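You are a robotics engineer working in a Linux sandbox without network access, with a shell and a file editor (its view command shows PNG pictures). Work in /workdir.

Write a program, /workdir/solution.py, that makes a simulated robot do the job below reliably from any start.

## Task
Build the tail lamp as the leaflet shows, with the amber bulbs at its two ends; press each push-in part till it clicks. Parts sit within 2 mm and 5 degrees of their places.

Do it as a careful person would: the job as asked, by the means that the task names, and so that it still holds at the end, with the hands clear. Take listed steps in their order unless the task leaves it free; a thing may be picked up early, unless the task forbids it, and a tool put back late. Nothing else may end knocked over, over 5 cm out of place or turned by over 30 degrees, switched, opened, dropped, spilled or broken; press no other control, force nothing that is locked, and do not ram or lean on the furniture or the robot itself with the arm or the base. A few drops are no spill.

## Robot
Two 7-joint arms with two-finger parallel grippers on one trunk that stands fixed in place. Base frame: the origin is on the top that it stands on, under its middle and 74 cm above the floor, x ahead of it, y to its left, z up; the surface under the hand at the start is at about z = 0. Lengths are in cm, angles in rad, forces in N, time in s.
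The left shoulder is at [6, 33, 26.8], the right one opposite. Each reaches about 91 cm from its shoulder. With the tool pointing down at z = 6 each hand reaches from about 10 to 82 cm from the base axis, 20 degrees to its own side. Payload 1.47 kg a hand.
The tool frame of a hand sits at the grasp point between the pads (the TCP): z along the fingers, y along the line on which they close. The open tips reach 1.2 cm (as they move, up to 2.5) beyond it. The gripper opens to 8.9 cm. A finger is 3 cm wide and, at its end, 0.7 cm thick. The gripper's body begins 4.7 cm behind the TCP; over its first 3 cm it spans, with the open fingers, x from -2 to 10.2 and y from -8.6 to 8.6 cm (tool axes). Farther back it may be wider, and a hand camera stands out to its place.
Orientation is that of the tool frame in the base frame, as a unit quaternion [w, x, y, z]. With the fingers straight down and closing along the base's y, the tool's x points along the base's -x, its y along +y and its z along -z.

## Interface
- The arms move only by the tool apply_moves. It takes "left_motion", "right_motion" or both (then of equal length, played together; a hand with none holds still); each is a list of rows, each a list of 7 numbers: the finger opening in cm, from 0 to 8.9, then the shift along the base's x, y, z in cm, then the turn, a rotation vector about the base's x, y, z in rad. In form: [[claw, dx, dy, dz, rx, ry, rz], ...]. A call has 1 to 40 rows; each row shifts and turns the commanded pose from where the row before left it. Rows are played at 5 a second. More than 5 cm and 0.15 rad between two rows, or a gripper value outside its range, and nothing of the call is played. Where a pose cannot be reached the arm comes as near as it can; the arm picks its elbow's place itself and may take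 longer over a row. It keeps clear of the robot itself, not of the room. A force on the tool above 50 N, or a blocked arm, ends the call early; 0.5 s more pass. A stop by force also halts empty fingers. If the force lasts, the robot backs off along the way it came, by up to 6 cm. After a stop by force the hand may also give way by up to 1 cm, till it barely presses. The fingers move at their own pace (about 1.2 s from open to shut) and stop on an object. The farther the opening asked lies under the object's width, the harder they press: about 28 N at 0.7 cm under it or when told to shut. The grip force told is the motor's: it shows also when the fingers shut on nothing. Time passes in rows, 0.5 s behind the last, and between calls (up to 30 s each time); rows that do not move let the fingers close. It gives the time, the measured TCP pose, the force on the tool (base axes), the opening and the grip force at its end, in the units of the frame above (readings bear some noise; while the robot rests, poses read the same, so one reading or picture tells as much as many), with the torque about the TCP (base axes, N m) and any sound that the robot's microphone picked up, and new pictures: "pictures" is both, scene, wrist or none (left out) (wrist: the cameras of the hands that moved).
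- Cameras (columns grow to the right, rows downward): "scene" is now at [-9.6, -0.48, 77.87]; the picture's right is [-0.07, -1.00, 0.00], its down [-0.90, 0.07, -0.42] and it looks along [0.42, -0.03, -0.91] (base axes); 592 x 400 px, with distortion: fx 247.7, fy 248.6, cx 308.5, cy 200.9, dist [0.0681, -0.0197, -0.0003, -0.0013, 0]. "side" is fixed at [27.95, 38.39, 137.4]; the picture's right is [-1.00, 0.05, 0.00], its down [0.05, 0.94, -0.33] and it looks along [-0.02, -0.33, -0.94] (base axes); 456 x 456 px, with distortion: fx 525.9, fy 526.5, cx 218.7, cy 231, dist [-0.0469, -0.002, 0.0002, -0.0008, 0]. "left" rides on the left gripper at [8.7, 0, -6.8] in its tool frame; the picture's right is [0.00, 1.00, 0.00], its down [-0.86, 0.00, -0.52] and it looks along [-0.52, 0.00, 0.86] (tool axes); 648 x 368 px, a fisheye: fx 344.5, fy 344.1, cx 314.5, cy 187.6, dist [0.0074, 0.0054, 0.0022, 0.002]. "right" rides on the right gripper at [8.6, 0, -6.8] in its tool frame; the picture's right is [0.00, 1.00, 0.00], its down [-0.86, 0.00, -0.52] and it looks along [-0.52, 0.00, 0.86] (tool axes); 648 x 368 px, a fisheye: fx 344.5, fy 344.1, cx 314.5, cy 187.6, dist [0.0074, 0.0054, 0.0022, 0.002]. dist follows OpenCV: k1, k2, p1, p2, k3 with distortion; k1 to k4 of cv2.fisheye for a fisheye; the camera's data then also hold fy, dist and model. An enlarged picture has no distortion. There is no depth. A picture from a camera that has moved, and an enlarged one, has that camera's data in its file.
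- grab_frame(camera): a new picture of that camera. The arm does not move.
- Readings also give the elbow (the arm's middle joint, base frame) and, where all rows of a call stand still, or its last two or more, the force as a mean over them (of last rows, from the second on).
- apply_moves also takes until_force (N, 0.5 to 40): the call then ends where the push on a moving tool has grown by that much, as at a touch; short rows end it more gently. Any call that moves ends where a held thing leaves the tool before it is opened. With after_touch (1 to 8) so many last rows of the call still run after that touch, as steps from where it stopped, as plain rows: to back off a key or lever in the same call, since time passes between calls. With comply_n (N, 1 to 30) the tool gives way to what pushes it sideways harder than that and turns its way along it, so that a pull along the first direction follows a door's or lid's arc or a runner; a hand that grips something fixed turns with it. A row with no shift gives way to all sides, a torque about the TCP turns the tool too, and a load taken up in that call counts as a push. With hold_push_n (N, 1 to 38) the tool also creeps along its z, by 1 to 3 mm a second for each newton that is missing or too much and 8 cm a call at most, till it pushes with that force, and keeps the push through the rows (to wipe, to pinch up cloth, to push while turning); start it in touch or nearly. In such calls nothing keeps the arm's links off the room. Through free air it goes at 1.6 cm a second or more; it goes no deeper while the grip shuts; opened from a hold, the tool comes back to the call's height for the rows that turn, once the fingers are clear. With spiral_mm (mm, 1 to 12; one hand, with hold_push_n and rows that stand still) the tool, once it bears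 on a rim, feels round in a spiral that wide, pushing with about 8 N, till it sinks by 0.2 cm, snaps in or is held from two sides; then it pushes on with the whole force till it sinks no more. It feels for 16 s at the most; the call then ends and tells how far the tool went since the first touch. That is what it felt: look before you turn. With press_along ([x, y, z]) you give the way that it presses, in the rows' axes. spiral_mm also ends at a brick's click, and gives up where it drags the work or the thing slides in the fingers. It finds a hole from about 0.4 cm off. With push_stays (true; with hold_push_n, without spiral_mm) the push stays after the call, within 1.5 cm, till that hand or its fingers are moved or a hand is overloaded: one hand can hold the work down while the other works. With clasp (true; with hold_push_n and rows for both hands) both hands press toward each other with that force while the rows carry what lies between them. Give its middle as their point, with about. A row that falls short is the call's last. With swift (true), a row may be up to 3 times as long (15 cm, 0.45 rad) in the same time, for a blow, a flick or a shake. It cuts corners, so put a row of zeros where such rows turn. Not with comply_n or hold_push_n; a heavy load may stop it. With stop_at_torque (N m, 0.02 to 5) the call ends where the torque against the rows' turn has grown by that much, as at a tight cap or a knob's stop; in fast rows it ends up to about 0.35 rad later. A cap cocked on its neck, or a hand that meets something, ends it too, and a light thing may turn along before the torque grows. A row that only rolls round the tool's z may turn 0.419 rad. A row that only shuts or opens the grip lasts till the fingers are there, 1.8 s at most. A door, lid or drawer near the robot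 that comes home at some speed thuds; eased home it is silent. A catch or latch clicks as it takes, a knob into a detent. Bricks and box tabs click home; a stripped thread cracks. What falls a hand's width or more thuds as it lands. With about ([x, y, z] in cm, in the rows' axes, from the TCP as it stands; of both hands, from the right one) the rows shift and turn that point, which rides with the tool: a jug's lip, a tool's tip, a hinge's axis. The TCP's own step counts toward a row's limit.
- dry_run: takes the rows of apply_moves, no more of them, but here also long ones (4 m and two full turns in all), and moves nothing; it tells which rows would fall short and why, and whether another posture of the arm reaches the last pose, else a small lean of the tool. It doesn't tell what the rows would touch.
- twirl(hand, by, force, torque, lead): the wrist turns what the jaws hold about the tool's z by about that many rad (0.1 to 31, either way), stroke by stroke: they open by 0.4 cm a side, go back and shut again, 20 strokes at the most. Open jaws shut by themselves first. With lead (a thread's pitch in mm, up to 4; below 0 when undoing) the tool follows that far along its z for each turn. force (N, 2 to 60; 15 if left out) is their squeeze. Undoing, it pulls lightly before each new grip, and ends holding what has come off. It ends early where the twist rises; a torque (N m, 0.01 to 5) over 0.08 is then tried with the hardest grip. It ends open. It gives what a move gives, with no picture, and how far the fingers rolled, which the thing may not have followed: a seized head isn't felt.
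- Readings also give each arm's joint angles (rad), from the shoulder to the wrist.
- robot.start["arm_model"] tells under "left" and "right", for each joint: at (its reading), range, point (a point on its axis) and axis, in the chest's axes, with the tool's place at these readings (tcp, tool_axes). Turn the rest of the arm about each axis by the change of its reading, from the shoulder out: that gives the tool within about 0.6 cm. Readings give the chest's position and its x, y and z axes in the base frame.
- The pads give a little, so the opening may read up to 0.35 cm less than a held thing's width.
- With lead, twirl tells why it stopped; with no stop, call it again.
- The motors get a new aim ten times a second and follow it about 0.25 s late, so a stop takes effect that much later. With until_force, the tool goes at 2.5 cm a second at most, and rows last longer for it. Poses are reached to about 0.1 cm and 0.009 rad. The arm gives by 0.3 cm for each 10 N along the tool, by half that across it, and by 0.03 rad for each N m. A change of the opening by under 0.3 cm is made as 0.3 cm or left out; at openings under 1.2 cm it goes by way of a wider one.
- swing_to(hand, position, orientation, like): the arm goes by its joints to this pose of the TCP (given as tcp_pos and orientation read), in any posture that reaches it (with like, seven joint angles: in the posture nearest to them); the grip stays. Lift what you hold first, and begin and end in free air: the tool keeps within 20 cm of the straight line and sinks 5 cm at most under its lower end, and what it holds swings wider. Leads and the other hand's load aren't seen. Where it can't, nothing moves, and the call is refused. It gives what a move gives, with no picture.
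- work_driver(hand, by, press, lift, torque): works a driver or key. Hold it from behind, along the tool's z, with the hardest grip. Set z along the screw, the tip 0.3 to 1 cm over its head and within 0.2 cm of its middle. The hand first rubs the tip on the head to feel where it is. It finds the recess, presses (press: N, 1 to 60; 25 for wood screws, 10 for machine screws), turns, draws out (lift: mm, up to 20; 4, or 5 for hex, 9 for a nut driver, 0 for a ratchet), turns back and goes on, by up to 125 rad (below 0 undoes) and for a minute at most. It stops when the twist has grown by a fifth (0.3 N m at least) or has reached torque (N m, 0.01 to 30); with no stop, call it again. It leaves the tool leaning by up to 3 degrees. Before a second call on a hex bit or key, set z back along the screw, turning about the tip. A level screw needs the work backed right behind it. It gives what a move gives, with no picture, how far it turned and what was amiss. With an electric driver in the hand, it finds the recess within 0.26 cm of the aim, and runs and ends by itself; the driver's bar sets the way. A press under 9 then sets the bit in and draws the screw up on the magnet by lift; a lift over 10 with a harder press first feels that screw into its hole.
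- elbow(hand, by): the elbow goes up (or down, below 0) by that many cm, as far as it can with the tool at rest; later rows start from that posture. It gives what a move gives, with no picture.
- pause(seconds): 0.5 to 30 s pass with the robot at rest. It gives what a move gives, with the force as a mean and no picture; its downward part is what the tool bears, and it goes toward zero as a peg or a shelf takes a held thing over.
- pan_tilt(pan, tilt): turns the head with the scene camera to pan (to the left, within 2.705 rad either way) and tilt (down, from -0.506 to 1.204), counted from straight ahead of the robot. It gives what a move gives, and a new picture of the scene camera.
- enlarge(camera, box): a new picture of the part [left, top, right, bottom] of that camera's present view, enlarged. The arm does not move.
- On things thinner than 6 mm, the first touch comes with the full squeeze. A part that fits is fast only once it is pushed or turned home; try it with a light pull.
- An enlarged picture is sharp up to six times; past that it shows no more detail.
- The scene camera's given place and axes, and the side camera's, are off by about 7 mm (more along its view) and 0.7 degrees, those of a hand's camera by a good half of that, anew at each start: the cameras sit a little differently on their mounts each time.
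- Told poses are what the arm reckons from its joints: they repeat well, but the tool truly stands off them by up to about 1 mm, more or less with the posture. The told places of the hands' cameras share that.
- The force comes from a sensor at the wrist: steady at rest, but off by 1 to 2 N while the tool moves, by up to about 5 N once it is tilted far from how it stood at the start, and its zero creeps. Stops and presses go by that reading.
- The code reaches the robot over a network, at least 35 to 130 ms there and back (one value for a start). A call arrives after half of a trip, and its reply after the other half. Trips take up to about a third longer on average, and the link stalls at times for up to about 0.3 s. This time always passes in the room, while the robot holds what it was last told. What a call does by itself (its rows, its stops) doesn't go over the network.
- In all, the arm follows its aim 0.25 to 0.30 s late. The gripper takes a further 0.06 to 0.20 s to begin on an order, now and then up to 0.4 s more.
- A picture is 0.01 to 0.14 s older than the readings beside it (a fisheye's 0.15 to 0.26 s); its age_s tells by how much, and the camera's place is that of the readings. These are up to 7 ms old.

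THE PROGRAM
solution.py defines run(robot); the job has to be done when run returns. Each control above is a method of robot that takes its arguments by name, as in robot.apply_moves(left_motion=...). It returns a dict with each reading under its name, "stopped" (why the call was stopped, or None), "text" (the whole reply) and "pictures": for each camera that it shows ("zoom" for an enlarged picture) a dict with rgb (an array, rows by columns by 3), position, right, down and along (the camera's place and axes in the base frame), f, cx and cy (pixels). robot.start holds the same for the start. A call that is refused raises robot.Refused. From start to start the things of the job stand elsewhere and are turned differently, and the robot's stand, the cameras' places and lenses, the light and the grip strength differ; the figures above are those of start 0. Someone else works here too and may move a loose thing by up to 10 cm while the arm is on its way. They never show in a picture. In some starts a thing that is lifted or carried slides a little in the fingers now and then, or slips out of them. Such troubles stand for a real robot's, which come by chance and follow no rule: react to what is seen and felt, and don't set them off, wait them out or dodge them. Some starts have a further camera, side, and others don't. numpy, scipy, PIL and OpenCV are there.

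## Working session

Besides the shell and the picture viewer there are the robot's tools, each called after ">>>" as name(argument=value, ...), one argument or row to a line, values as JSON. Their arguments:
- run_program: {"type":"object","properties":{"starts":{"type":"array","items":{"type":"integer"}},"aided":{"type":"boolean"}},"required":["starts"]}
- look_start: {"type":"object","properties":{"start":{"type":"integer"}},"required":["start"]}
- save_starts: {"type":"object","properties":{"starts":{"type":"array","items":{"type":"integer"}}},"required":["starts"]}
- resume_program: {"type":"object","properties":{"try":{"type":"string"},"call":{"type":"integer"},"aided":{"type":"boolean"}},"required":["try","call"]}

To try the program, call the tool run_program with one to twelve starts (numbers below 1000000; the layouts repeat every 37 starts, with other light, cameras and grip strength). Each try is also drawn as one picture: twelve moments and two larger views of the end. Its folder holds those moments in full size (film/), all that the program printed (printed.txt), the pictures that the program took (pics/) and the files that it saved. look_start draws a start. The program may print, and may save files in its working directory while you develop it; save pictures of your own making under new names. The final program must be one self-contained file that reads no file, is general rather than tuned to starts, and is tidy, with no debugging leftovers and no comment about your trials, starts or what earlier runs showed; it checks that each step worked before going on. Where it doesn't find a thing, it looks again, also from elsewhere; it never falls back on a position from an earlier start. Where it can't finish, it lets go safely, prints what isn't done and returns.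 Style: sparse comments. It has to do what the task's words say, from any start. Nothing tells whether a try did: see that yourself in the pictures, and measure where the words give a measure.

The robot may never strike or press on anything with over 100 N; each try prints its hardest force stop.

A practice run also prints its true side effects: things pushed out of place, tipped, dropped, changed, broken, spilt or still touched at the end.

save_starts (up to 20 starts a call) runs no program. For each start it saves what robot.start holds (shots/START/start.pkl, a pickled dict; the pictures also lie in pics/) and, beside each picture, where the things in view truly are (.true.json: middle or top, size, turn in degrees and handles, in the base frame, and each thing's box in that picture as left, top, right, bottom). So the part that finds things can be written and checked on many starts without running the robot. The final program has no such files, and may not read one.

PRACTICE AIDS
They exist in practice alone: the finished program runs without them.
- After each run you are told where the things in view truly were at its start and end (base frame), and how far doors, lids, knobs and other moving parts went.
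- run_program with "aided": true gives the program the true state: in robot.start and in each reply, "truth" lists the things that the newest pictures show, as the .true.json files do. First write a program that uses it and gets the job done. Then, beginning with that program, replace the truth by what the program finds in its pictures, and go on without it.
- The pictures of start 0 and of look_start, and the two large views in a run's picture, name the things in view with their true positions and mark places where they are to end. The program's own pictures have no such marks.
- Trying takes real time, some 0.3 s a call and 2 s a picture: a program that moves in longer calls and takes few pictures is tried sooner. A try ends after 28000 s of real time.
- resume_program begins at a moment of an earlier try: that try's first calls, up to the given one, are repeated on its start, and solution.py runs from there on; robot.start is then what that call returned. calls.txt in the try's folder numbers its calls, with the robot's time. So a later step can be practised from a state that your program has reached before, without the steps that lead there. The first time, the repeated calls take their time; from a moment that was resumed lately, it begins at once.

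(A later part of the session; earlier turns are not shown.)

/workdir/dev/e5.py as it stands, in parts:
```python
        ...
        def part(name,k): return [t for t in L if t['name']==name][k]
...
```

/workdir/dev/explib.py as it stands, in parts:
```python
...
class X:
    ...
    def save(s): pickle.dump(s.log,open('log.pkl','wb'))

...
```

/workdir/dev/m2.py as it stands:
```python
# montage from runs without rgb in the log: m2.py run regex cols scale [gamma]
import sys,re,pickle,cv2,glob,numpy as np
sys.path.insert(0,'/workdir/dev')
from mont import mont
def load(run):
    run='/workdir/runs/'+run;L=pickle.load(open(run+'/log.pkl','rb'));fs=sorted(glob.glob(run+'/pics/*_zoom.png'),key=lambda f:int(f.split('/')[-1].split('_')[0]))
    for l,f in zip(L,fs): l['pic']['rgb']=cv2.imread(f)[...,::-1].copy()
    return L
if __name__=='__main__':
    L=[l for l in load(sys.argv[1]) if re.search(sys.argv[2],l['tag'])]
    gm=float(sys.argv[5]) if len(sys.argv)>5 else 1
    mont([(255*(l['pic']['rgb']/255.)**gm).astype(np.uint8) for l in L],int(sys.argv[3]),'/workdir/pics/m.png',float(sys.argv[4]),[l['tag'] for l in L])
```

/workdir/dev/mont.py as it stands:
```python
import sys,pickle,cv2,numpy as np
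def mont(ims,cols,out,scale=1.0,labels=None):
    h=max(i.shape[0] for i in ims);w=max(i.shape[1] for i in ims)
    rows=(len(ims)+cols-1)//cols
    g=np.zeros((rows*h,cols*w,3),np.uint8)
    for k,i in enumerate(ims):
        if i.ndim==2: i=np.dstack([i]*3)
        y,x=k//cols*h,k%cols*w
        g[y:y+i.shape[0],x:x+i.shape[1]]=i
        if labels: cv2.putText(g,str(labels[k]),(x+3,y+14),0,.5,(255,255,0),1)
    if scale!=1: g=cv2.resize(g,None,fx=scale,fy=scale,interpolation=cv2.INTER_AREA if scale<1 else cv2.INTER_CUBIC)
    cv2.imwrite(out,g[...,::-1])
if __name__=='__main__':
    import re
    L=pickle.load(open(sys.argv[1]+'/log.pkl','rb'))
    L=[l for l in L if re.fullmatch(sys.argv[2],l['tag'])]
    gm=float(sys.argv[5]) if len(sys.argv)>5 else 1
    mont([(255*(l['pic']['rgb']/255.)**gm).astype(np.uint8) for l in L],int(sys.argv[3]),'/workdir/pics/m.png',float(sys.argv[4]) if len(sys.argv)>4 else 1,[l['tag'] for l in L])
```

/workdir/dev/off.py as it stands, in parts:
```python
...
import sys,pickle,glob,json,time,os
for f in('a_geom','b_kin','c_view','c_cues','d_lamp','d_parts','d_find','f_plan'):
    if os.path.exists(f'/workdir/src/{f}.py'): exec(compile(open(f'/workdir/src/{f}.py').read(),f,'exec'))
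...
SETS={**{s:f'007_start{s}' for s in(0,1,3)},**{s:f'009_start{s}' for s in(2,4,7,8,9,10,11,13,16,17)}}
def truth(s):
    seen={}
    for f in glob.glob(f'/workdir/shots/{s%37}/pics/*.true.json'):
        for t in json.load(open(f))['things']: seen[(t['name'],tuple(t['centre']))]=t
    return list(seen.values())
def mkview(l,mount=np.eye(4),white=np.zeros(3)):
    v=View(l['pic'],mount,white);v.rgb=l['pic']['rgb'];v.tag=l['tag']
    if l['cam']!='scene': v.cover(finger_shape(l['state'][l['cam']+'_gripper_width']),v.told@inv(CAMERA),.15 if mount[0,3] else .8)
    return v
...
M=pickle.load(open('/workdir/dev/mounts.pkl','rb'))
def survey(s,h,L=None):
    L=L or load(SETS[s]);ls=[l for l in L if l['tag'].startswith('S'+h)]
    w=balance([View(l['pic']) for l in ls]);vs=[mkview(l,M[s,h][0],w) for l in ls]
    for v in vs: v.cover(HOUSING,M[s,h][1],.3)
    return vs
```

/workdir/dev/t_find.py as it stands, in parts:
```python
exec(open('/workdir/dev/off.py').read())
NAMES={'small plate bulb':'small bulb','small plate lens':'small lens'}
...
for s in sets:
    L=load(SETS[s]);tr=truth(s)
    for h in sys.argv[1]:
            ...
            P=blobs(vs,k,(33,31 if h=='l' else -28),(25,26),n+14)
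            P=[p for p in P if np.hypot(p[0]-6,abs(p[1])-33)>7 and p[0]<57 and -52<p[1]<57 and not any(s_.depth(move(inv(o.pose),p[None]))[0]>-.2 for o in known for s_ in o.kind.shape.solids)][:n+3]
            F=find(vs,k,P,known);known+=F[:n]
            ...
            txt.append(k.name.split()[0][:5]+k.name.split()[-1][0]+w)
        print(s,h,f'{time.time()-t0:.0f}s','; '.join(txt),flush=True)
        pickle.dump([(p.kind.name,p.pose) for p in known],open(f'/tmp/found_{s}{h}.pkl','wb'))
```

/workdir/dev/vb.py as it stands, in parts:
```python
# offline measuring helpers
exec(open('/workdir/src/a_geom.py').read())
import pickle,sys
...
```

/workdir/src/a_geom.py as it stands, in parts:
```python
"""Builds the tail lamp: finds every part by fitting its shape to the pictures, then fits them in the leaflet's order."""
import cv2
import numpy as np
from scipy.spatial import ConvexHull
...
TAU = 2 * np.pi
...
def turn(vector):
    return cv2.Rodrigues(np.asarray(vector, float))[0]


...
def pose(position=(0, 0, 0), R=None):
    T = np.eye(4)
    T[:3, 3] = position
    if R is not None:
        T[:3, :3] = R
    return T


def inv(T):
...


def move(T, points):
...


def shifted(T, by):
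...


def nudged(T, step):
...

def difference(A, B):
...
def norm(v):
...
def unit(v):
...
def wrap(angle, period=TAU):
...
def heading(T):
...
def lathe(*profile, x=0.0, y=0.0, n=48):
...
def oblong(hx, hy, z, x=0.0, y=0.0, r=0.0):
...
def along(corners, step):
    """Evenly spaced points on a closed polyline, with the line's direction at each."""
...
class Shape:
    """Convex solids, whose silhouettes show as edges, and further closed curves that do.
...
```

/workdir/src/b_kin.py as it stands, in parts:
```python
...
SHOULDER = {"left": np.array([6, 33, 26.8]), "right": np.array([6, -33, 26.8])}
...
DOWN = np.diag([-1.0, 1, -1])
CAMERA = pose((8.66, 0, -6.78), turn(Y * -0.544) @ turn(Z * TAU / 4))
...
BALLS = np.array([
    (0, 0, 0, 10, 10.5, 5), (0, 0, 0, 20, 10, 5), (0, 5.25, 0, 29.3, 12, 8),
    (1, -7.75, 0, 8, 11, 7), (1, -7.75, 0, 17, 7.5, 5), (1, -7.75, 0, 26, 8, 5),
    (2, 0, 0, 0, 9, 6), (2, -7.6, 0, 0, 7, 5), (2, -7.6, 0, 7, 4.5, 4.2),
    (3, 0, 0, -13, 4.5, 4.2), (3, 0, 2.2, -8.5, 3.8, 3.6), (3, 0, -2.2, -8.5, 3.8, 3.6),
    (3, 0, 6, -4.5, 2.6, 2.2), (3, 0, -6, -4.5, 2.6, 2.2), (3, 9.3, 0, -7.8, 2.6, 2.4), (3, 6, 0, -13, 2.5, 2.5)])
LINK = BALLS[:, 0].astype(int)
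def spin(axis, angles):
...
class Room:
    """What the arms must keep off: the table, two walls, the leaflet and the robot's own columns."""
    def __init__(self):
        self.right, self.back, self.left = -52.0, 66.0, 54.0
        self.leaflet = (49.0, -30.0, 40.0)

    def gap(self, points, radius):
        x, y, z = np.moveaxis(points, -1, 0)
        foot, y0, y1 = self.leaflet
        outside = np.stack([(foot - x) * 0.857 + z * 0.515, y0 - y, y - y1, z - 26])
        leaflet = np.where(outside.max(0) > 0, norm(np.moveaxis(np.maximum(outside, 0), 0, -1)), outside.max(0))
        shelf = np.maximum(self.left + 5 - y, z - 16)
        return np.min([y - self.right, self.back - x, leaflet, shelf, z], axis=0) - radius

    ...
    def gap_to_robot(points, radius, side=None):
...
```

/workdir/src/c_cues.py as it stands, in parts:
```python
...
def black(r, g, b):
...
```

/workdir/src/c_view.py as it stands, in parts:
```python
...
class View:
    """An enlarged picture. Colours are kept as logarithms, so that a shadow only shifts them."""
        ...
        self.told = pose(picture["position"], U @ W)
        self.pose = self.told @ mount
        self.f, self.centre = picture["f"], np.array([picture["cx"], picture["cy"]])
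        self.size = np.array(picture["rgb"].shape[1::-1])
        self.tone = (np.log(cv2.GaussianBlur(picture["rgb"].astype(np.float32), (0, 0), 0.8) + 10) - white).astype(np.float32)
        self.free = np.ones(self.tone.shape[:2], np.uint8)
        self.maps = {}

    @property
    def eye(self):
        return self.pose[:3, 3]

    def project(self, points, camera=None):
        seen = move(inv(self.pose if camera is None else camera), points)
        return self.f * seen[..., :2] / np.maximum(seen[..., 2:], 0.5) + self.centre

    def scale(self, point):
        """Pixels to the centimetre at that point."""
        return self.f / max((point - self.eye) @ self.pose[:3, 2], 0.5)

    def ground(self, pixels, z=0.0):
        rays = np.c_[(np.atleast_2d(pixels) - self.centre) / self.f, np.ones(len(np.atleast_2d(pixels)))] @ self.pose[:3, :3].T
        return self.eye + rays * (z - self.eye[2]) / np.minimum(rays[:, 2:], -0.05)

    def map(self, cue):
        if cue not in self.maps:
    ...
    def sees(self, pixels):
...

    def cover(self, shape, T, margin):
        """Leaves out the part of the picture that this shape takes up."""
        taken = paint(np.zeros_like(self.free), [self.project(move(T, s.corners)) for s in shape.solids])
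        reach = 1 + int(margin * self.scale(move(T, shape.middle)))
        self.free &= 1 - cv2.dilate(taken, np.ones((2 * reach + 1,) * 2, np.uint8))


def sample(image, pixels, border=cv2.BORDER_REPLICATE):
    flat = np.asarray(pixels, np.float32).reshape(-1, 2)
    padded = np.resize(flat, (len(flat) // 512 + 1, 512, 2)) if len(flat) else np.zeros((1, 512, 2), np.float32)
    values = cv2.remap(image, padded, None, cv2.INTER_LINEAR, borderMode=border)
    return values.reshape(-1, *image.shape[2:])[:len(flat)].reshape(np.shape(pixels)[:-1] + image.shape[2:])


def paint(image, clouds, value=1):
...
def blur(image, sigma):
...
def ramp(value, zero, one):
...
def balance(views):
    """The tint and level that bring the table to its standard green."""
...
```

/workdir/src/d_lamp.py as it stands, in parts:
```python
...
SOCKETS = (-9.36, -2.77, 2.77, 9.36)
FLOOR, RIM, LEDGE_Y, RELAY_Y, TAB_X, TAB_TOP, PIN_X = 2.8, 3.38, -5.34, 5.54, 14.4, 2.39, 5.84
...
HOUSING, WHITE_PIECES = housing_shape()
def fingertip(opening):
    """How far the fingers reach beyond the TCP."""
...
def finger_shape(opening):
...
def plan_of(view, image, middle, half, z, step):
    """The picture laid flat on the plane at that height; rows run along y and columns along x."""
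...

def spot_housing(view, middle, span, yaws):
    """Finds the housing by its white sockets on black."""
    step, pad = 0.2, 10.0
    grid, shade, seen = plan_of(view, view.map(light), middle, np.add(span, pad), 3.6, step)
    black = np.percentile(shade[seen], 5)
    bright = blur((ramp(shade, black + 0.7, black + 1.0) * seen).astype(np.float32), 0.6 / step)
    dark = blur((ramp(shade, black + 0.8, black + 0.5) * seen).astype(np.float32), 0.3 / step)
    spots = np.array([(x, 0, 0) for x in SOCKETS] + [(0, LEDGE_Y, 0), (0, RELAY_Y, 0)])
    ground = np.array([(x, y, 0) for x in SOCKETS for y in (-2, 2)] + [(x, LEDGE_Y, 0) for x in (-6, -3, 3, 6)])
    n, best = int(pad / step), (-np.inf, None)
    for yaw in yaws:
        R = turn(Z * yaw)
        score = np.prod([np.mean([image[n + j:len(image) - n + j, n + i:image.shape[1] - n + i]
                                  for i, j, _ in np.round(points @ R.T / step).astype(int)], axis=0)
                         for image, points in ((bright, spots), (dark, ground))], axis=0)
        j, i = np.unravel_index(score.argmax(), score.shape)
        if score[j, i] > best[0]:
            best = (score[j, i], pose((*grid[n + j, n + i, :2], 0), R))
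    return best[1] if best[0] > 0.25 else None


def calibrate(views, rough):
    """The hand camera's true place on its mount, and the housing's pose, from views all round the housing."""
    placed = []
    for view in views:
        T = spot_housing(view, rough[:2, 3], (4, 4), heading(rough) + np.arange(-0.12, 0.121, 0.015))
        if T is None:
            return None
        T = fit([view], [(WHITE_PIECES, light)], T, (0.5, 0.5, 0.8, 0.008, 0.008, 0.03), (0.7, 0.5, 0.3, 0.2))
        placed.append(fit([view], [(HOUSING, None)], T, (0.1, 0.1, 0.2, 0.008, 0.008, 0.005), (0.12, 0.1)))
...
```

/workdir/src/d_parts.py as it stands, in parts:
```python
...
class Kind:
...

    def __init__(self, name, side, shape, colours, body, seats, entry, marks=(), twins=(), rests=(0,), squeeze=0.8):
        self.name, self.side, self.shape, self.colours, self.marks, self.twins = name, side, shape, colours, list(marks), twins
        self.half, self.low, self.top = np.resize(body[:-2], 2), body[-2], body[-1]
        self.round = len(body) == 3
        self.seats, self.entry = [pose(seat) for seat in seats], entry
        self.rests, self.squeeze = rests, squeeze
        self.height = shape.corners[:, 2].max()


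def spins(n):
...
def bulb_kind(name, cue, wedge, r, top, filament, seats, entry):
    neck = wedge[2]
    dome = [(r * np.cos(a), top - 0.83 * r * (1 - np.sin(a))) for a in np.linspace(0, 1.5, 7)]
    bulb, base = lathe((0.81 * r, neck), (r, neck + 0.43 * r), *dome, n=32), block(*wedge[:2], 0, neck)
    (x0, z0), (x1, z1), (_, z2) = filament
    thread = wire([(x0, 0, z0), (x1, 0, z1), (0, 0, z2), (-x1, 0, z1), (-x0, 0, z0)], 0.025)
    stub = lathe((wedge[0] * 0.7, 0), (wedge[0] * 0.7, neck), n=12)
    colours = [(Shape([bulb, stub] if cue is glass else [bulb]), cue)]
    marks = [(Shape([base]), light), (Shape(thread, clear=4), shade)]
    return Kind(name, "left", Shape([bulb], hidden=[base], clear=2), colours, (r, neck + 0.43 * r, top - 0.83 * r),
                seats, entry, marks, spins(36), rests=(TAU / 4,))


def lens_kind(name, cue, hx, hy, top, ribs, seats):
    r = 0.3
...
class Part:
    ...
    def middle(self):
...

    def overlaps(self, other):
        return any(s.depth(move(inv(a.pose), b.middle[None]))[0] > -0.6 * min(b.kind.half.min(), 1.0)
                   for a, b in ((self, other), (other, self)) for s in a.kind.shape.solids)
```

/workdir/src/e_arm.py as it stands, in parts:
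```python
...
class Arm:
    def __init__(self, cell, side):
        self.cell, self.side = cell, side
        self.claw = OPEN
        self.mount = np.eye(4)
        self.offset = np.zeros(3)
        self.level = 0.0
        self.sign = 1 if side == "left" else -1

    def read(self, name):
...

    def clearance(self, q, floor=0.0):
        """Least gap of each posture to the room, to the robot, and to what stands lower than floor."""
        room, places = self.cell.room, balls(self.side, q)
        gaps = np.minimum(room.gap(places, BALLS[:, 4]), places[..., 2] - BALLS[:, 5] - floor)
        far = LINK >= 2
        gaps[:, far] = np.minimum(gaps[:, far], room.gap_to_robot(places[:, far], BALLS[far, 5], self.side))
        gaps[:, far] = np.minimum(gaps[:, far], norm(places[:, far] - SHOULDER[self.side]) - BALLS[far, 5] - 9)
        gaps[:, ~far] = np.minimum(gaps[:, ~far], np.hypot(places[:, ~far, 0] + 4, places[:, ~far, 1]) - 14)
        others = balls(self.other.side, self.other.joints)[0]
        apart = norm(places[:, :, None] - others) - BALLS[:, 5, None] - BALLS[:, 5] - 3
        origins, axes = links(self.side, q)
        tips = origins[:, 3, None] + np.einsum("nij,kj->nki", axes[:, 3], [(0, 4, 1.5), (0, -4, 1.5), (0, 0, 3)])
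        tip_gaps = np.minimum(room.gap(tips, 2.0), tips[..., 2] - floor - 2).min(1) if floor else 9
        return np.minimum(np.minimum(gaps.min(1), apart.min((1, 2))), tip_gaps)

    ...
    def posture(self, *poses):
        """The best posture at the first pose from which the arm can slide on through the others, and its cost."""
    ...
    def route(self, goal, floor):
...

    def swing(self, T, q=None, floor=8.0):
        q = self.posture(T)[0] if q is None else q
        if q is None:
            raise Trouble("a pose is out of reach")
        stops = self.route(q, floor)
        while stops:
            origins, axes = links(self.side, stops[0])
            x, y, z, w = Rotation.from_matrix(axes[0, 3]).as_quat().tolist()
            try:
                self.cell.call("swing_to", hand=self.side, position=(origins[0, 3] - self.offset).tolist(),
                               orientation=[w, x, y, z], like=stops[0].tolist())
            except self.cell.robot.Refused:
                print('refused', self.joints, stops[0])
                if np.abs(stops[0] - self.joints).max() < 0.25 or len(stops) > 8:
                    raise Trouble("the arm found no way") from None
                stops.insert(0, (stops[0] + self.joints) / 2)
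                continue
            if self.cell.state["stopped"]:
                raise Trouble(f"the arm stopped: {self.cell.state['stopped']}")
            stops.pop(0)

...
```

```bash
cd /workdir; python - <<'E'
p='src/b_kin.py';s=open(p).read()
s=s.replace('''        self.leaflet = (49.0, -30.0, 40.0)
''','''        self.leaflet, self.half = pose((49, 5, 0)), 35.0
''')
s=s.replace('''        foot, y0, y1 = self.leaflet
        outside = np.stack([(foot - x) * 0.857 + z * 0.515, y0 - y, y - y1, z - 26])
''','''        behind, aside, _ = np.moveaxis(move(inv(self.leaflet), points), -1, 0)
        outside = np.stack([z * 0.515 - behind * 0.857, np.abs(aside) - self.half, z - 26])
''')
s=s.replace("self.left + 5 - y","self.left + 2 - y")
open(p,'w').write(s)

p='src/c_view.py';s=open(p).read()
a=s.index('    def cover(');b=s.index('def sample(')
s=s[:a]+'''    def without(self, things, margin):
        """The same view, less what these things (shapes with their poses) take up."""
        view = copy.copy(self)
        view.free = self.free.copy()
        for shape, T in things:
            clouds = [move(T, s.corners) for s in shape.solids]
            ahead = [c[(c - self.eye) @ self.pose[:3, 2] > 0.5] for c in clouds]
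            taken = paint(np.zeros_like(self.free), [self.project(c) for c in ahead if len(c)])
            if taken.any():
                reach = min(1 + int(margin * self.scale(move(T, shape.middle))), 40)
                view.free &= 1 - cv2.dilate(taken, np.ones((2 * reach + 1,) * 2, np.uint8))
        return view


'''+s[b:]
open(p,'w').write(s)
p='src/a_geom.py';s=open(p).read()
s=s.replace("import cv2\n","import copy\n\nimport cv2\n",1)
open(p,'w').write(s)

p='src/d_lamp.py';s=open(p).read()
a=s.index('def spot_housing(');b=s.index('def calibrate(')
s=s[:a]+'''def locate(view, layers, middle, span, yaws):
    """The pose on the table at which each layer's points (all at one height) fall best on its image, and how well."""
    step, best = 0.2, (0, None)
    n = int(max(norm(points[:, :2]).max() for _, points in layers) / step) + 1
    plans = [plan_of(view, image, middle, np.add(span, n * step), points[0, 2], step) for image, points in layers]
    maps = [blur(np.where(seen, plan, 0.4).astype(np.float32), 0.3 / step) for _, plan, seen in plans]
    for yaw in yaws:
        R = turn(Z * yaw)
        score = np.prod([sum(image[n + j:len(image) - n + j, n + i:image.shape[1] - n + i]
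                             for i, j, _ in np.round(points @ R.T / step).astype(int)) / len(points)
                         for image, (_, points) in zip(maps, layers)], axis=0)
        j, i = np.unravel_index(score.argmax(), score.shape)
        if score[j, i] > best[0]:
            best = (score[j, i], pose((*plans[0][0][n + j, n + i, :2], 0), R))
    return best


def spot_housing(view, middle, span, yaws):
    """Finds the bare housing by its white sockets on black."""
    _, tones, seen = plan_of(view, view.map(light), middle, np.add(span, 10), 3.6, 0.3)
    tones = view.map(light) - np.percentile(tones[seen], 5)
    sockets = np.array([(x, 0, 3.6) for x in SOCKETS] + [(0, LEDGE_Y, 3.6), (0, RELAY_Y, 3.6)])
    ground = np.array([(x, y, 3.6) for x in SOCKETS for y in (-2, 2)] + [(x, LEDGE_Y, 3.6) for x in (-6, -3, 3, 6)])
    bright = blur(ramp(tones, 0.7, 1.0), 0.5 * view.scale(np.r_[middle, 3.6]))
    score, T = locate(view, [(bright, sockets), (ramp(tones, 0.8, 0.5), ground)], middle, span, yaws)
    return T if score > 0.25 else None


def spot_plate(view, near):
    """Finds the housing, whatever it bears, by the blue plate that it lies on."""
    plate = ramp(view.map(blue), 0, 0.25)
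    inside, outside = (along(oblong(16.05 + d, 7.82 + d, 1.0), 1.5)[0] for d in (-0.35, 0.4))
    inside = inside[(np.abs(inside[:, 1]) > 4) & (np.abs(inside[:, 0]) > 9) | (inside[:, 1] > 7)]
    return locate(view, [(plate, inside), (1 - plate, outside)], near[:2, 3], (12, 12), heading(near) + np.arange(-0.6, 0.61, 0.025))


def measure_room(room, whole, near):
    """The walls stand where the table's green ends; the leaflet is a white line 42 cm long on it."""
    grid, plan, seen = plan_of(whole, whole.map(green), (45, 0), (45, 80), 0, 0.5)
    _, labels, stats, _ = cv2.connectedComponentsWithStats(((plan > 0.5) & seen).astype(np.uint8))
    table = (stats[labels, cv2.CC_STAT_AREA] > 1200) & (labels > 0)
    xs, ys = grid[0, table.sum(0) > 16, 0], grid[table.sum(1) > 16, 0, 1]
    room.right, room.left = ys.min(initial=room.right - 1) + 1, ys.max(initial=room.left)
    room.back = xs.max(initial=room.back + 1) - 1
    foot = [(0.5, y, 0) for y in np.linspace(-20.3, 20.3, 15)]
    before = [(-0.5, y, 0) for y in np.linspace(-20, 20, 15)] + [(0.4, y, 0) for y in (-23, -22.2, -21.8, 21.8, 22.2, 23)]
    paper = near.map(grey) * ramp(near.map(light), 4.6, 4.9)
    score, T = locate(near, [(paper, np.array(foot)), (1 - paper, np.array(before))], (55, 0), (12, 25), np.arange(-0.3, 0.31, 0.015))
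    if score > 0.4:
        room.leaflet, room.half = T, 21.5


def fixtures(room):
    stand = np.vstack([oblong(9, room.half, 0, 8.6), oblong(0.5, room.half, 26, 15.5)])
    column = Shape([lathe((6.6, 0), (6.6, 1.6), n=24), lathe((5.0, 0), (5.0, 22), n=24)])
    return [(Shape([stand]), room.leaflet), (Shape([lathe((6.5, 0), (6.5, 3), n=16), lathe((3.5, 0), (3.5, 30), n=16)]), pose()),
            *((column, pose(place * (1, 1, 0))) for place in SHOULDER.values())]


'''+s[b:]
open(p,'w').write(s)

p='dev/off.py';s=open(p).read()
s=s.replace("v.cover(finger_shape(l['state'][l['cam']+'_gripper_width']),v.told@inv(CAMERA),.15 if mount[0,3] else .8)","v=v.without([(finger_shape(l['state'][l['cam']+'_gripper_width']),v.told@inv(CAMERA))],.15 if mount[0,3] else .8)")
s=s.replace('''    for v in vs: v.cover(HOUSING,M[s,h][1],.3)
    return vs''','''    return [v.without([(HOUSING,M[s,h][1])]+fixtures(room_of(s,L)),.3) for v in vs]
def room_of(s,L):
    w=balance([View(L[1]['pic'])]);r=Room();measure_room(r,mkview(L[0],white=w),mkview(L[1],white=w));return r''')
s=s.replace("'d_find','f_plan'","'d_find','e_arm','f_plan'")
open(p,'w').write(s)
E
cat > src/f_plan.py <<'E'


# ---------------------------------------------------------------- heights over the table, and grasps that keep clear of them

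STEP, CORNER, CELLS = 0.15, np.array([0.0, -69.0]), (900, 500)
TRAY_TOP = 0.9


def cell_of(points):
    return (np.asarray(points)[..., :2] - CORNER) / STEP


def patch_of(low, high):
    (i0, j0), (i1, j1) = np.clip([cell_of(low), cell_of(high) + 2], 0, CELLS[::-1]).astype(int)
    return np.s_[j0:j1, i0:i1], np.stack(np.meshgrid(np.arange(i0, i1), np.arange(j0, j1)), -1) * STEP + CORNER


def widened(heights, by):
    return cv2.dilate(heights, cv2.getStructuringElement(cv2.MORPH_ELLIPSE, (2 * round(by / STEP) + 1,) * 2))


def carve(relief, views, middle, half):
    """Enters the trays and their wooden holders: what no view sees past."""
    patch, flat = patch_of(middle[:2] - half, middle[:2] + half)
    heights, viewers = 0, 0
    for z, top in ((0.75, TRAY_TOP), (1.5, 1.8), (1.9, 2.1), (2.3, 2.5), (2.7, 2.9)):
        solid, count = np.ones(flat.shape[:2]), 0
        for view in views:
            pixels = view.project(np.dstack([flat, np.full(flat.shape[:2], z)]))
            image = 1 - view.map(green) if top == TRAY_TOP else np.maximum(view.map(wood), ramp(view.map(light), 4.0, 3.7))
            seen = view.sees(pixels)
            solid, count = np.minimum(solid, np.where(seen, sample(image, pixels), 1)), count + seen
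        solid = cv2.morphologyEx(((solid > 0.5) & (count > 1)).astype(np.uint8), cv2.MORPH_OPEN, np.ones((3, 3)))
        heights, viewers = np.maximum(heights, top * solid), count if top == TRAY_TOP else viewers
    relief[patch] = np.where(viewers > 2, heights, np.maximum(relief[patch], heights))


def stamp(heights, things):
    for shape, T in things:
        for solid in shape.solids:
            corners, planes = move(T, solid.corners), solid.planes @ inv(T)
            patch, flat = patch_of(corners.min(0), corners.max(0))
            up = planes[:, 2] > -1e-3
            levels = -(flat @ planes[:, :2].T + planes[:, 3]) / np.where(up, np.maximum(planes[:, 2], 1e-3), planes[:, 2])
            top, bottom = levels[..., up].min(-1), levels[..., ~up].max(-1)
            heights[patch] = np.maximum(heights[patch], np.where(top >= bottom, top, 0))
    return heights


def finger_points(opening):
    edge = [(0.4, 0), (1.1, 0), (1.45, 0.15), (1.6, 0.5), (1.6, 1.2), (1.6, 2), (1.6, 3)]
    points = [(x, y, back) for x, back in edge for y in (0, 0.7)] + [(0.8, 1.25, back) for back in (0.7, 1.5, 2.4)]
    points += [(1.5, 0.3, 4), (1.5, 2.2, 3.2), (0.5, 2.2, 3.2), (1.5, 3, 4.2), (0.5, 3, 4.2)]
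    return np.array([(sx * x, sy * (opening / 2 + y), fingertip(opening) - back) for x, y, back in points for sx in (-1, 1) for sy in (-1, 1)])


PALM = BALLS[LINK == 3]
PALM = (PALM[:, None, 1:4] + PALM[:, None, 5:] * unit(np.mgrid[-1:2, -1:2, -1:2].reshape(3, -1).T)).reshape(-1, 3)


class Terrain:
    def __init__(self, heights):
        self.heights = heights
        self.near, self.wide, self.far = (widened(heights, by) for by in (0.15, 0.45, 1.2))

    def cost(self, tools, *openings):
        """For each tool pose: nothing where the hand is well clear, a little where it is close, infinite where it touches."""
        flat, cost = tools.reshape(-1, 4, 4), np.full(tools.shape[:-2], np.inf)
        left = np.flatnonzero((flat[:, 2, 2] < -0.33) & (np.abs(flat[:, 2, 1]) < 0.65))
        fingers = np.vstack([finger_points(opening) for opening in openings])
        ends = fingers[fingers[:, 2] > fingers[:, 2].max() - 0.6]
        for points, heights, need in ((ends[::3], self.near, 0.14), (fingers, self.near, 0.14), (PALM, self.far, 0.5)):
            left = left[self.gap(flat[left], points, heights) > need]
        cost.flat[left] = 0.5 * ramp(self.gap(flat[left], fingers, self.wide), 0.35, 0)
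        return cost

    @staticmethod
    def gap(tools, points, heights):
        places = points @ tools[:, :3, :3].transpose(0, 2, 1) + tools[:, None, :3, 3]
        return (places[..., 2] - sample(heights, cell_of(places))).min(1)

    def spots(self, room, side, near, need, count):
        """Middles of open stretches of the table that this arm reaches well."""
        flat = patch_of(CORNER, CORNER + 999)[1]
        x, y = np.moveaxis(flat, -1, 0)
        bare = (self.heights < 0.1) & (x > 8) & (x < room.back - 3) & (y > room.right + 3) & (y < room.left - 2)
        space = cv2.distanceTransform(bare.astype(np.uint8), cv2.DIST_L2, 5) * STEP
        radius = norm(flat - SHOULDER[side][:2])
        liking = np.minimum(space, need + 2) - 0.06 * norm(flat - near[:2]) - 0.4 * np.maximum(np.abs(radius - 40) - 14, 0)
        liking -= 3 * np.maximum(need - space, 0) + 0.3 * np.maximum(x - 48, 0)
        found = []
        for _ in range(count):
            k = np.unravel_index(liking.argmax(), liking.shape)
            found.append(np.r_[flat[k], 0])
            liking[norm(flat - flat[k]) < 7] = -np.inf
        return found


def poses(R, position=(0, 0, 0)):
    T = np.zeros(R.shape[:-2] + (4, 4))
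    T[..., :3, :3], T[..., :3, 3], T[..., 3, 3] = R, position, 1
    return T


def about_z(n, start=0.0):
    return poses(spin(2, start + np.arange(n) * TAU / n))


def grasps(part, pitches):
    """For each pair of faces: their turns about the part's axis, their distance, and poses of the tool on them, the firmest first."""
    kind = part.kind
    if kind.round:
        faces = [(about_z(24, np.arctan2(part.pose[2, 1], part.pose[2, 0])), 2 * kind.half[0], 0.0)]
    else:
        faces = [(about_z(2, k * TAU / 4), 2 * kind.half[1 - k], kind.half[k]) for k in (0, 1) if kind.half[1 - k] < 3.8]
    for turns, width, across in faces:
        depths = (0.3, 0.4, 0.5, 0.6, 0.72, 0.85, 1.0, 1.15, 1.3, 1.5) if kind.round else (1.0, 1.4, 1.8, 2.2, 2.8, 3.4)
        pitch, depth, aside = (a.ravel() for a in np.meshgrid(pitches, depths, np.arange(-1.6, 1.7, 0.2)))
        long, tip = (kind.top - kind.low) / 2, fingertip(width)
        beyond = depth - long * np.abs(np.cos(pitch)) - across * np.abs(np.sin(pitch))
        R = DOWN @ spin(1, pitch)
        origin = Z * (kind.low + long) - np.einsum("nij,nj->ni", R, np.c_[aside, 0 * aside, tip - beyond])
        face = np.array([(x, 0, z) for x in np.unique(np.linspace(-across, across, 15)) for z in np.linspace(kind.low, kind.top, 15)])
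        x, _, z = np.moveaxis((face - origin[:, None]) @ R, -1, 0)
        corner = np.stack([np.abs(x) - 1.0, z - tip + 0.5], -1)
        inside = 0.5 - norm(np.maximum(corner, 0)) - np.minimum(corner.max(-1), 0)
        firm = ramp(inside, 0, 0.3).mean(1) * 2 * long * max(across, 1)
        cost = 0.6 / (firm + 0.1) + 0.25 * aside ** 2 + 1.5 * np.minimum(wrap(pitch - kind.pitch) ** 2, 1)
        order = np.argsort(cost)
        order = order[firm[order] > 0.12]
        yield turns, width, poses(R[order], origin[order]), cost[order]


def resting(kind, spot, slope):
    """Poses in which the part lies on the spot at that slope, its y level."""
    found = []
    for R in [turn(Y * s) for s in {slope, -slope}]:
        corners = (kind.shape.corners - kind.shape.middle) @ R.T
        found.append(pose(spot - Z * corners[:, 2].min()) @ about_z(12) @ pose(-R @ kind.shape.middle, R))
    return np.concatenate(found)


class Planner:
    """Chooses tool poses for one arm that are clear of the terrain and within its reach."""

    def __init__(self, arm, terrain):
        self.arm, self.terrain, self.known = arm, terrain, {}

    def reach(self, T):
        key = (*np.round(T[:3, 3] / 2), *np.round(T[:3, :3].ravel(), 2))
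        if key not in self.known:
            self.known[key] = self.arm.posture(self.arm.above(T), T)[1]
        return 0.08 * self.known[key]

    def best(self, tools, costs):
        """The number of the best tool pose, reach counted, or None."""
        best = (np.inf, None)
        for k in np.argsort(costs):
            if costs[k] >= best[0]:
                break
            best = min(best, (costs[k] + self.reach(tools[k]), k), key=lambda b: b[0])
        return best[1]

    def place(self, tools, width, extra=0.0):
        k = self.best(tools, self.terrain.cost(tools, width, width + 0.6) + extra)
        return None if k is None else tools[k]

    def carry(self, part, ends, pitches, keyed=False):
        """A grasp that serves where the part lies and at one of the ends: the tool's pose in the part's frame, the width, the end."""
        plans = []
        for turns, width, styles, costs in grasps(part, pitches):
            goals = ends @ turns if keyed else ends
            for first in range(0, len(styles), 60):
                chunk = styles[first:first + 60]
                picks = (part.pose @ turns)[:, None] @ chunk
                taking = self.terrain.cost(picks, width, width + 0.7) + 0.8 * np.arccos(np.clip(-picks[..., 2, 2], -1, 1)) ** 2
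                usable = np.flatnonzero(np.isfinite(taking).any(0))
                puts = goals[:, None] @ chunk[usable]
                putting = self.terrain.cost(puts, width, width + 0.6)
                total = taking[:, usable, None].transpose(1, 0, 2) + putting.T[:, None] + costs[first + usable, None, None]
                if keyed:
                    total[:, np.subtract.outer(*[np.arange(len(turns))] * 2) % (len(turns) // 2) > 0] = np.inf
                plan, finite = (np.inf,), np.argwhere(np.isfinite(total))
                for s, a, b in finite[np.argsort(total[np.isfinite(total)])]:
                    if total[s, a, b] + 0.2 >= plan[0]:
                        break
                    cost = total[s, a, b] + self.reach(picks[a, usable[s]])
                    if cost < plan[0] and cost + self.reach(puts[b, s]) < plan[0]:
                        plan = (cost + self.reach(puts[b, s]), turns[a] @ chunk[usable[s]], width, goals[b] @ inv(turns[a]))
                if len(plan) > 1:
                    plans.append(plan)
                if plans and min(p[0] for p in plans) < costs[min(first + 60, len(costs) - 1)] + 1.2:
                    break
        return min(plans, key=lambda p: p[0], default=None)

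    def direct(self, part, seat):
        keyed = bool(part.kind.marks)
        return self.carry(part, seat if keyed else seat @ about_z(24), np.radians(np.arange(-50, 51, 10)), keyed)
E
python - <<'E'
p='/workdir/src/d_parts.py';s=open(p).read()
s=s.replace("rests=(0,), squeeze=0.8):","rests=(0,), squeeze=0.8, pitch=0.0):").replace("self.rests, self.squeeze = rests, squeeze","self.rests, self.squeeze, self.pitch = rests, squeeze, pitch")
s=s.replace("spins(36), rests=(TAU / 4,))\n\n\nLARGE","spins(36), (TAU / 4,), pitch=-0.55)\n\n\nLARGE")
s=s.replace('''    def overlaps(self''','''    @property
    def thing(self):
        return self.kind.shape, self.pose

    def overlaps(self''')
open(p,'w').write(s)
p='/workdir/src/e_arm.py';s=open(p).read()
s=s.replace('''        self.level = 0.0
''','''        self.white = np.zeros(3)
        self.load = np.zeros((0, 3))
''')
s=s.replace('''        tips = origins[:, 3, None] + np.einsum("nij,kj->nki", axes[:, 3], [(0, 4, 1.5), (0, -4, 1.5), (0, 0, 3)])
        tip_gaps = np.minimum(room.gap(tips, 2.0), tips[..., 2] - floor - 2).min(1) if floor else 9
''','''        tips = origins[:, 3, None] + np.einsum("nij,kj->nki", axes[:, 3], self.tips)
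        tip_gaps = np.min([room.gap(tips, 1.0), room.gap_to_robot(tips, 0.5, self.side), tips[..., 2] - floor], axis=(0, 2)) if floor else 9
''')
s=s.replace('''    def clearance(self''','''    @property
    def tips(self):
        """The outermost points of the fingers and of what they hold."""
        return np.vstack([oblong(1.6, self.claw / 2 + 1.2, 2.5), self.load])

    def above(self, T, hang=4.5):
        """The pose over T at which the hand, and a part that hangs that far below its fingers, may travel."""
        return shifted(T, Z * max(self.cell.floor + 3 + hang - T[2, 3], 1))

    def clearance(self''')
s=s.replace("                print('refused', self.joints, stops[0])\n","")
s=s.replace("def swing(self, T, q=None, floor=8.0):","def swing(self, T, q=None):").replace("stops = self.route(q, floor)","stops = self.route(q, self.cell.floor)")
open(p,'w').write(s)
p='/workdir/dev/t_find.py';s=open(p).read()
s=s.replace("n+14)","n+16)").replace("[:n+3]","[:n+7]").replace("np.hypot(p[0]-6,abs(p[1])-33)>7 and p[0]<57 and -52<p[1]<57","rm.gap(p+Z,0)>.5 and rm.gap_to_robot(p,0,k.side)>0 and p[1]<rm.left").replace("tr=truth(s)","tr=truth(s);rm=room_of(s,L)")
s=s.replace("        print(s,h,","        rel=np.zeros(CELLS,np.float32);carve(rel,[v.without([p.thing for p in known],.1) for v in vs],np.array([33,31 if h=='l' else -28]),25);np.save(f'/tmp/rel_{s}{h}.npy',rel)\n        print(s,h,")
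open(p,'w').write(s)
E
cat > dev/t.py <<'E'
exec(open('/workdir/dev/off.py').read())
for s in SETS:
    L=load(SETS[s]);t0=time.time();r=room_of(s,L);w=balance([View(L[1]['pic'])]);v=mkview(L[1],white=w)
    H=spot_housing(v,(32,0),(14,14),np.arange(0,TAU,.04));H0=M[s,'l'][1]
    l=[l for l in L if l['tag']=='Cl1'][0];v=mkview(l,M[s,'l'][0]);v=mkview(l,M[s,'l'][0],balance([v]));sc,P=spot_plate(v,nudged(H0,np.array([5,-6,0,0,0,.2])))
    print(s,r.right,r.left,r.back,r.leaflet[:2,3],round(heading(r.leaflet),2),r.half,difference(H0,H)[[0,1,5]],round(sc,2),difference(H0,P)[[0,1,5]],round(time.time()-t0,1))
E
export OMP_NUM_THREADS=1; python dev/t.py; (python dev/t_find.py l > /tmp/a.txt 2>&1 &  python dev/t_find.py r > /tmp/b.txt 2>&1; wait); cat /tmp/a.txt /tmp/b.txt
```

```text
0 -59.5 57.5 74.0 [53.   0.4] 0.02 21.5 [ 0.68  -1.747  3.139] 0.48 [-0.051  0.02   0.   ] 0.3
1 -62.0 55.5 73.0 [52.6 -0.8] 0.02 21.5 [ 0.224  0.621 -0.001] 0.47 [ 0.181 -0.137  0.025] 0.2
3 -63.0 80.0 80.5 [60.  -2.4] 0.05 21.5 [-0.014  1.398 -0.014] 0.46 [ 0.192 -0.06   0.   ] 0.3
2 -57.0 60.0 78.5 [56.2  5.6] -0.06 21.5 [ 0.143 -0.132 -0.004] 0.51 [ 0.083 -0.082 -0.   ] 0.2
4 -58.5 60.5 81.5 [59.6  0.6] 0.02 21.5 [-1.731  0.135  0.014] 0.46 [-0.02   0.024 -0.   ] 0.3
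7 -56.5 61.0 73.0 [51.2 -5.2] 0.0 21.5 [ 0.75  -1.061  3.14 ] 0.5 [-0.185  0.072  0.   ] 0.2
8 -53.0 67.5 75.0 [52.2  7.4] -0.09 21.5 [-0.951  0.798  0.036] 0.47 [0.07  0.057 0.   ] 0.2
9 -53.0 67.0 76.0 [53.8 15.8] 0.05 21.5 [-0.646  0.718 -0.015] 0.44 [-0.069 -0.085 -0.   ] 0.3
10 -61.5 57.0 75.0 [53.6 -0.4] -0.03 21.5 [-1.448 -1.214 -0.001] 0.43 [-0.056 -0.087  0.   ] 0.3
11 -54.5 63.0 72.0 [50.6 10.6] 0.05 21.5 [ 0.953 -1.384  0.033] 0.49 [-0.006  0.087 -0.   ] 0.3
13 -54.5 65.5 74.0 [53.6  2. ] -0.03 21.5 [-0.234  0.192  3.14 ] 0.48 [-0.149 -0.155  0.   ] 0.3
16 -53.0 65.0 74.0 [50.8  5.8] -0.04 21.5 [-0.517 -0.041  0.012] 0.48 [-0.027  0.017  0.   ] 0.3
17 -54.5 64.5 78.5 [58.6 -1.6] 0.02 21.5 [-0.312  0.507 -0.   ] 0.48 [-0.046  0.12  -0.   ] 0.2
0 l 10s amberb 70/75 64/66; reflec 65/74 62/65 52/69 46/66 | 40/51; steelc 67/77 62/65[!d0.3 t+18/0]; grommg 34/47(t67) 34/47(t83) | 31/46; clearb 52/85 50/82 | 34/36; smallb 54/72
1 l 11s amberb 62/45[!d0.5 t+174/0] 54/48; reflec 68/55 66/53 60/55 42/59[!d20.5 t+112/26] | 57/50; steelc 62/47 47/53; grommg 31/53(t179) 34/43(t157) | 29/42; clearb 45/50 38/50 | 38/40; smallb 39/58[!d0.4 t+2/0] | 31/36
3 l 10s amberb 59/68 66/64 | 32/31; reflec 63/70 63/66 56/65 50/62 | 45/53; steelc 66/74 62/74; grommg 29/53(t139) 33/49(t62) | 21/45; clearb 49/86 46/82 | 20/32; smallb 38/79 | 38/40
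2 l 10s amberb 69/71 62/64; reflec 58/70 66/64[!d0.5 t+10/0] 63/64[!d0.4 t+9/0] 48/66 | 38/37; steelc 61/77 61/76 | 53/55; grommg 35/52(t67) 40/47(t66) | 29/47; clearb 48/84 40/87 | 30/30; smallb 51/74
4 l 9s amberb 68/78 58/64; reflec 68/68 61/71 51/73 55/69 | 41/61; steelc 68/88 61/68; grommg 36/51(t144) 36/47(t159) | 35/44; clearb 52/90 47/91 | 29/33; smallb 51/76
7 l 10s amberb 71/74 66/68; reflec 70/73 62/74 65/71 59/73 | 39/60; steelc 70/72 66/69; grommg 35/62(t4) 34/51(t21) | 34/43; clearb 47/83 42/76 | 32/34; smallb 43/86
8 l 10s amberb 67/60 67/59; reflec 67/57 63/58 61/56 49/59; steelc 65/59 59/60 | 53/45; grommg 35/47(t57) 36/45(t139) | 32/41; clearb 40/60[!d0.6 t+177/0] 44/51 | 20/30; smallb 34/61
9 l 9s amberb 67/74 70/72; reflec 65/68 68/66 60/68 57/68; steelc 67/76 66/76 | 55/53; grommg 42/52(t26) 34/40(t113) | 18/45; clearb 42/81 41/77 | 37/47; smallb 53/84 | 46/52
10 l 14s amberb 69/71 61/67; reflec 67/66 58/68 61/65 54/66 | 37/63; steelc 66/72 66/71 | 53/48; grommg 39/57(t179) 35/46(t135) | 32/46; clearb 45/80 46/76 | 29/26; smallb 53/79
11 l 18s amberb 67/72 62/66; reflec 67/71 66/67 52/71 52/70 | 28/34; steelc 66/75 60/71 | 49/60; grommg 46/71(t4) 37/61(t140) | 34/51; clearb 53/79 47/74 | 32/35; smallb 52/74
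13 l 13s amberb 70/79 67/73; reflec 60/74 53/70 53/70 48/69 | 25/34; steelc 69/79 56/78; grommg 44/50(t19) 40/41(t80) | 23/44; clearb 44/90 47/86 | 32/36; smallb 43/86
16 l 11s amberb 67/70 66/70; reflec 63/65 54/69 52/70 49/52[!d0.4 t+4/28] | 28/33; steelc 68/76 62/78 | 53/51; grommg 50/64(t176) 43/54(t63) | 30/45; clearb 47/84 45/81 | 33/36; smallb 53/83 | 24/30
17 l 11s amberb 71/76 65/72; reflec 64/70 67/66 52/69 66/59 | 29/36; steelc 65/70 64/68; grommg 38/49(t134) 38/47(t133) | 34/43; clearb 46/84 50/75 | 34/41; smallb 36/88
0 r 13s redl 71/64; relayr 67/75(t1); roundr 69/68(t3) 49/73(t53) | 30/23; indicl 46/78 35/71 | 24/25; smalll 42/81 | 32/38
1 r 11s redl 68/66; relayr 66/67(t89); roundr 62/69(t36) 69/61(t4); indicl 45/72 47/66 | 19/20; smalll 48/78 | 22/36
3 r 14s redl 72/42[!d0.4 t+2/8]; relayr 61/63(t87); roundr 69/59(t4) 66/51(t4); indicl 46/68 44/67 | 25/45; smalll 46/78 | 23/34
2 r 14s redl 71/68; relayr 65/70(t90) | 27/24; roundr 50/68(t53) 70/57(t3); indicl 46/70 40/69 | 23/38; smalll 51/76 | 21/38
4 r 13s redl 67/63; relayr 55/65(t1); roundr 70/57(t6) 67/53(t6); indicl 50/65 46/67 | 26/34; smalll 52/70
7 r 14s redl 66/64; relayr 65/77(t1) | 27/25; roundr 56/71(t57) 70/53(t5); indicl 42/71 46/65 | 20/34; smalll 56/82 | 24/0
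8 r 12s redl 63/66; relayr 63/76(t1) | 31/31; roundr 62/67(t36) 66/65(t2); indicl 45/70 47/68 | 21/34; smalll 54/80 | 36/69
9 r 11s redl 64/47[!d1.0 t-13/16]; relayr 62/73(t1); roundr 53/67(t55) 64/56(t5) | 26/40; indicl 51/60 45/60 | 20/22; smalll 51/69 | 21/3
10 r 13s redl 69/67; relayr 59/64(t92) | 26/28; roundr 69/70(t36) 72/66(t4); indicl 53/71 46/73 | 24/39; smalll 46/82 | 27/43
11 r 12s redl 84/71; relayr 64/76(t0); roundr 68/68(t3) 69/58(t2); indicl 45/71 41/67 | 19/28; smalll 43/78
13 r 12s redl 66/65; relayr 62/74(t0); roundr 69/60(t4) 69/57(t3); indicl 46/60 43/57 | 24/26; smalll 57/77 | 30/26
16 r 11s redl 70/57 | 29/19; relayr 63/67(t1); roundr 71/58(t5) 68/55(t6); indicl 44/66 39/65 | 26/31; smalll 53/74 | 26/37
17 r 14s redl 71/54; relayr 58/60(t1); roundr 68/55(t2) 53/55(t52); indicl 41/64 47/55 | 21/31; smalll 42/60 | 23/21
```

```bash
cd /workdir; python - <<'E'
p='src/d_lamp.py';s=open(p).read()
s=s.replace('''    score, T = locate(view, [(bright, sockets), (ramp(tones, 0.8, 0.5), ground)], middle, span, yaws)
    return T if score > 0.25 else None''','''    plate = 0.5 + ramp(view.map(blue), 0, 0.2) / 2, np.array([(x, 6.3, 1.1) for x in (-7, -5, 5, 7)])
    score, T = locate(view, [(bright, sockets), (ramp(tones, 0.8, 0.5), ground), plate], middle, span, yaws)
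    return T if score > 0.2 else None''')
a=s.index("    xs, ys = grid[0, table");b=s.index("    foot = [(0.5")
s=s[:a]+'''    x, y = np.where(table, grid[..., 0], 0), np.where(table, grid[..., 1], 0)
    ahead, beside = (grid[0, :, 0] > 40) & (grid[0, :, 0] < 68), np.abs(np.abs(grid[:, 0, 1]) - 40) < 10
    room.right = min(room.right, np.percentile(y.min(0)[ahead], 30) + 1)
    room.left = max(room.left, np.percentile(y.max(0)[ahead], 60))
    room.back = max(room.back, np.percentile(x.max(1)[beside], 70) - 1)
'''+s[b:]
open(p,'w').write(s)
E
export OMP_NUM_THREADS=1; python dev/t.py | cut -c1-110
cat > dev/t2.py <<'E'
exec(open('/workdir/dev/off.py').read())
K={k.name:k for k in LEAFLET_ORDER}
ims=[]
for s in(0,10,13):
    rel=np.maximum(np.load(f'/tmp/rel_{s}l.npy'),np.load(f'/tmp/rel_{s}r.npy'));L=load(SETS[s])
    t0=time.time();h=stamp(rel.copy(),[(K[n].shape,T) for x in'lr' for n,T in pickle.load(open(f'/tmp/found_{s}{x}.pkl','rb'))]+[(HOUSING,M[s,'l'][1])]+fixtures(room_of(s,L)));print(time.time()-t0)
    for a in(rel,h): ims.append(cv2.applyColorMap((np.clip(a.T[::-1,::-1][60:],0,5)*51).astype(np.uint8),cv2.COLORMAP_TURBO)[...,::-1])
mont(ims,2,'pics/m.png',1)
E
python dev/t2.py
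```

```text
0 -59.5 57.5 73.5 [53.   0.4] 0.02 21.5 [ 0.68  -1.747  0.019] 0.48 [-0.051  0.02   0.   ] 0.3
1 -62.0 55.5 73.0 [52.6 -0.8] 0.02 21.5 [ 0.224  0.621 -0.001] 0.47 [ 0.181 -0.137  0.025] 0.2
3 -63.0 80.0 80.45 [60.  -2.4] 0.05 21.5 [-0.014  1.398 -0.014] 0.46 [ 0.192 -0.06   0.   ] 0.2
2 -57.0 60.0 78.5 [56.2  5.6] -0.06 21.5 [ 0.143 -0.132 -0.004] 0.51 [ 0.083 -0.082 -0.   ] 0.2
4 -58.5 60.5 79.95 [59.6  0.6] 0.02 21.5 [-1.731  0.135  0.014] 0.46 [-0.02   0.024 -0.   ] 0.3
7 -56.5 61.0 72.5 [51.2 -5.2] 0.0 21.5 [ 0.75  -1.061  0.02 ] 0.5 [-0.185  0.072  0.   ] 0.2
8 -53.0 67.5 75.0 [52.2  7.4] -0.09 21.5 [-0.951  0.798  0.036] 0.47 [0.07  0.057 0.   ] 0.2
9 -52.5 66.5 73.5 [53.8 15.8] 0.05 21.5 [-0.646  0.718 -0.015] 0.44 [-0.069 -0.085 -0.   ] 0.2
10 -61.5 57.0 75.0 [53.6 -0.4] -0.03 21.5 [-1.448 -1.214 -0.001] 0.43 [-0.056 -0.087  0.   ] 0.2
11 -54.5 62.7 72.0 [50.6 10.6] 0.05 21.5 [ 0.953 -1.384  0.033] 0.49 [-0.006  0.087 -0.   ] 0.3
13 -54.5 65.0 74.0 [53.6  2. ] -0.03 21.5 [-0.234  0.192 -0.02 ] 0.48 [-0.149 -0.155  0.   ] 0.3
16 -53.0 65.0 74.0 [50.8  5.8] -0.04 21.5 [-0.517 -0.041  0.012] 0.48 [-0.027  0.017  0.   ] 0.3
17 -54.0 64.5 73.45 [58.6 -1.6] 0.02 21.5 [-0.312  0.507 -0.   ] 0.48 [-0.046  0.12  -0.   ] 0.3
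0.14744806289672852
0.12873220443725586
0.13048553466796875
```

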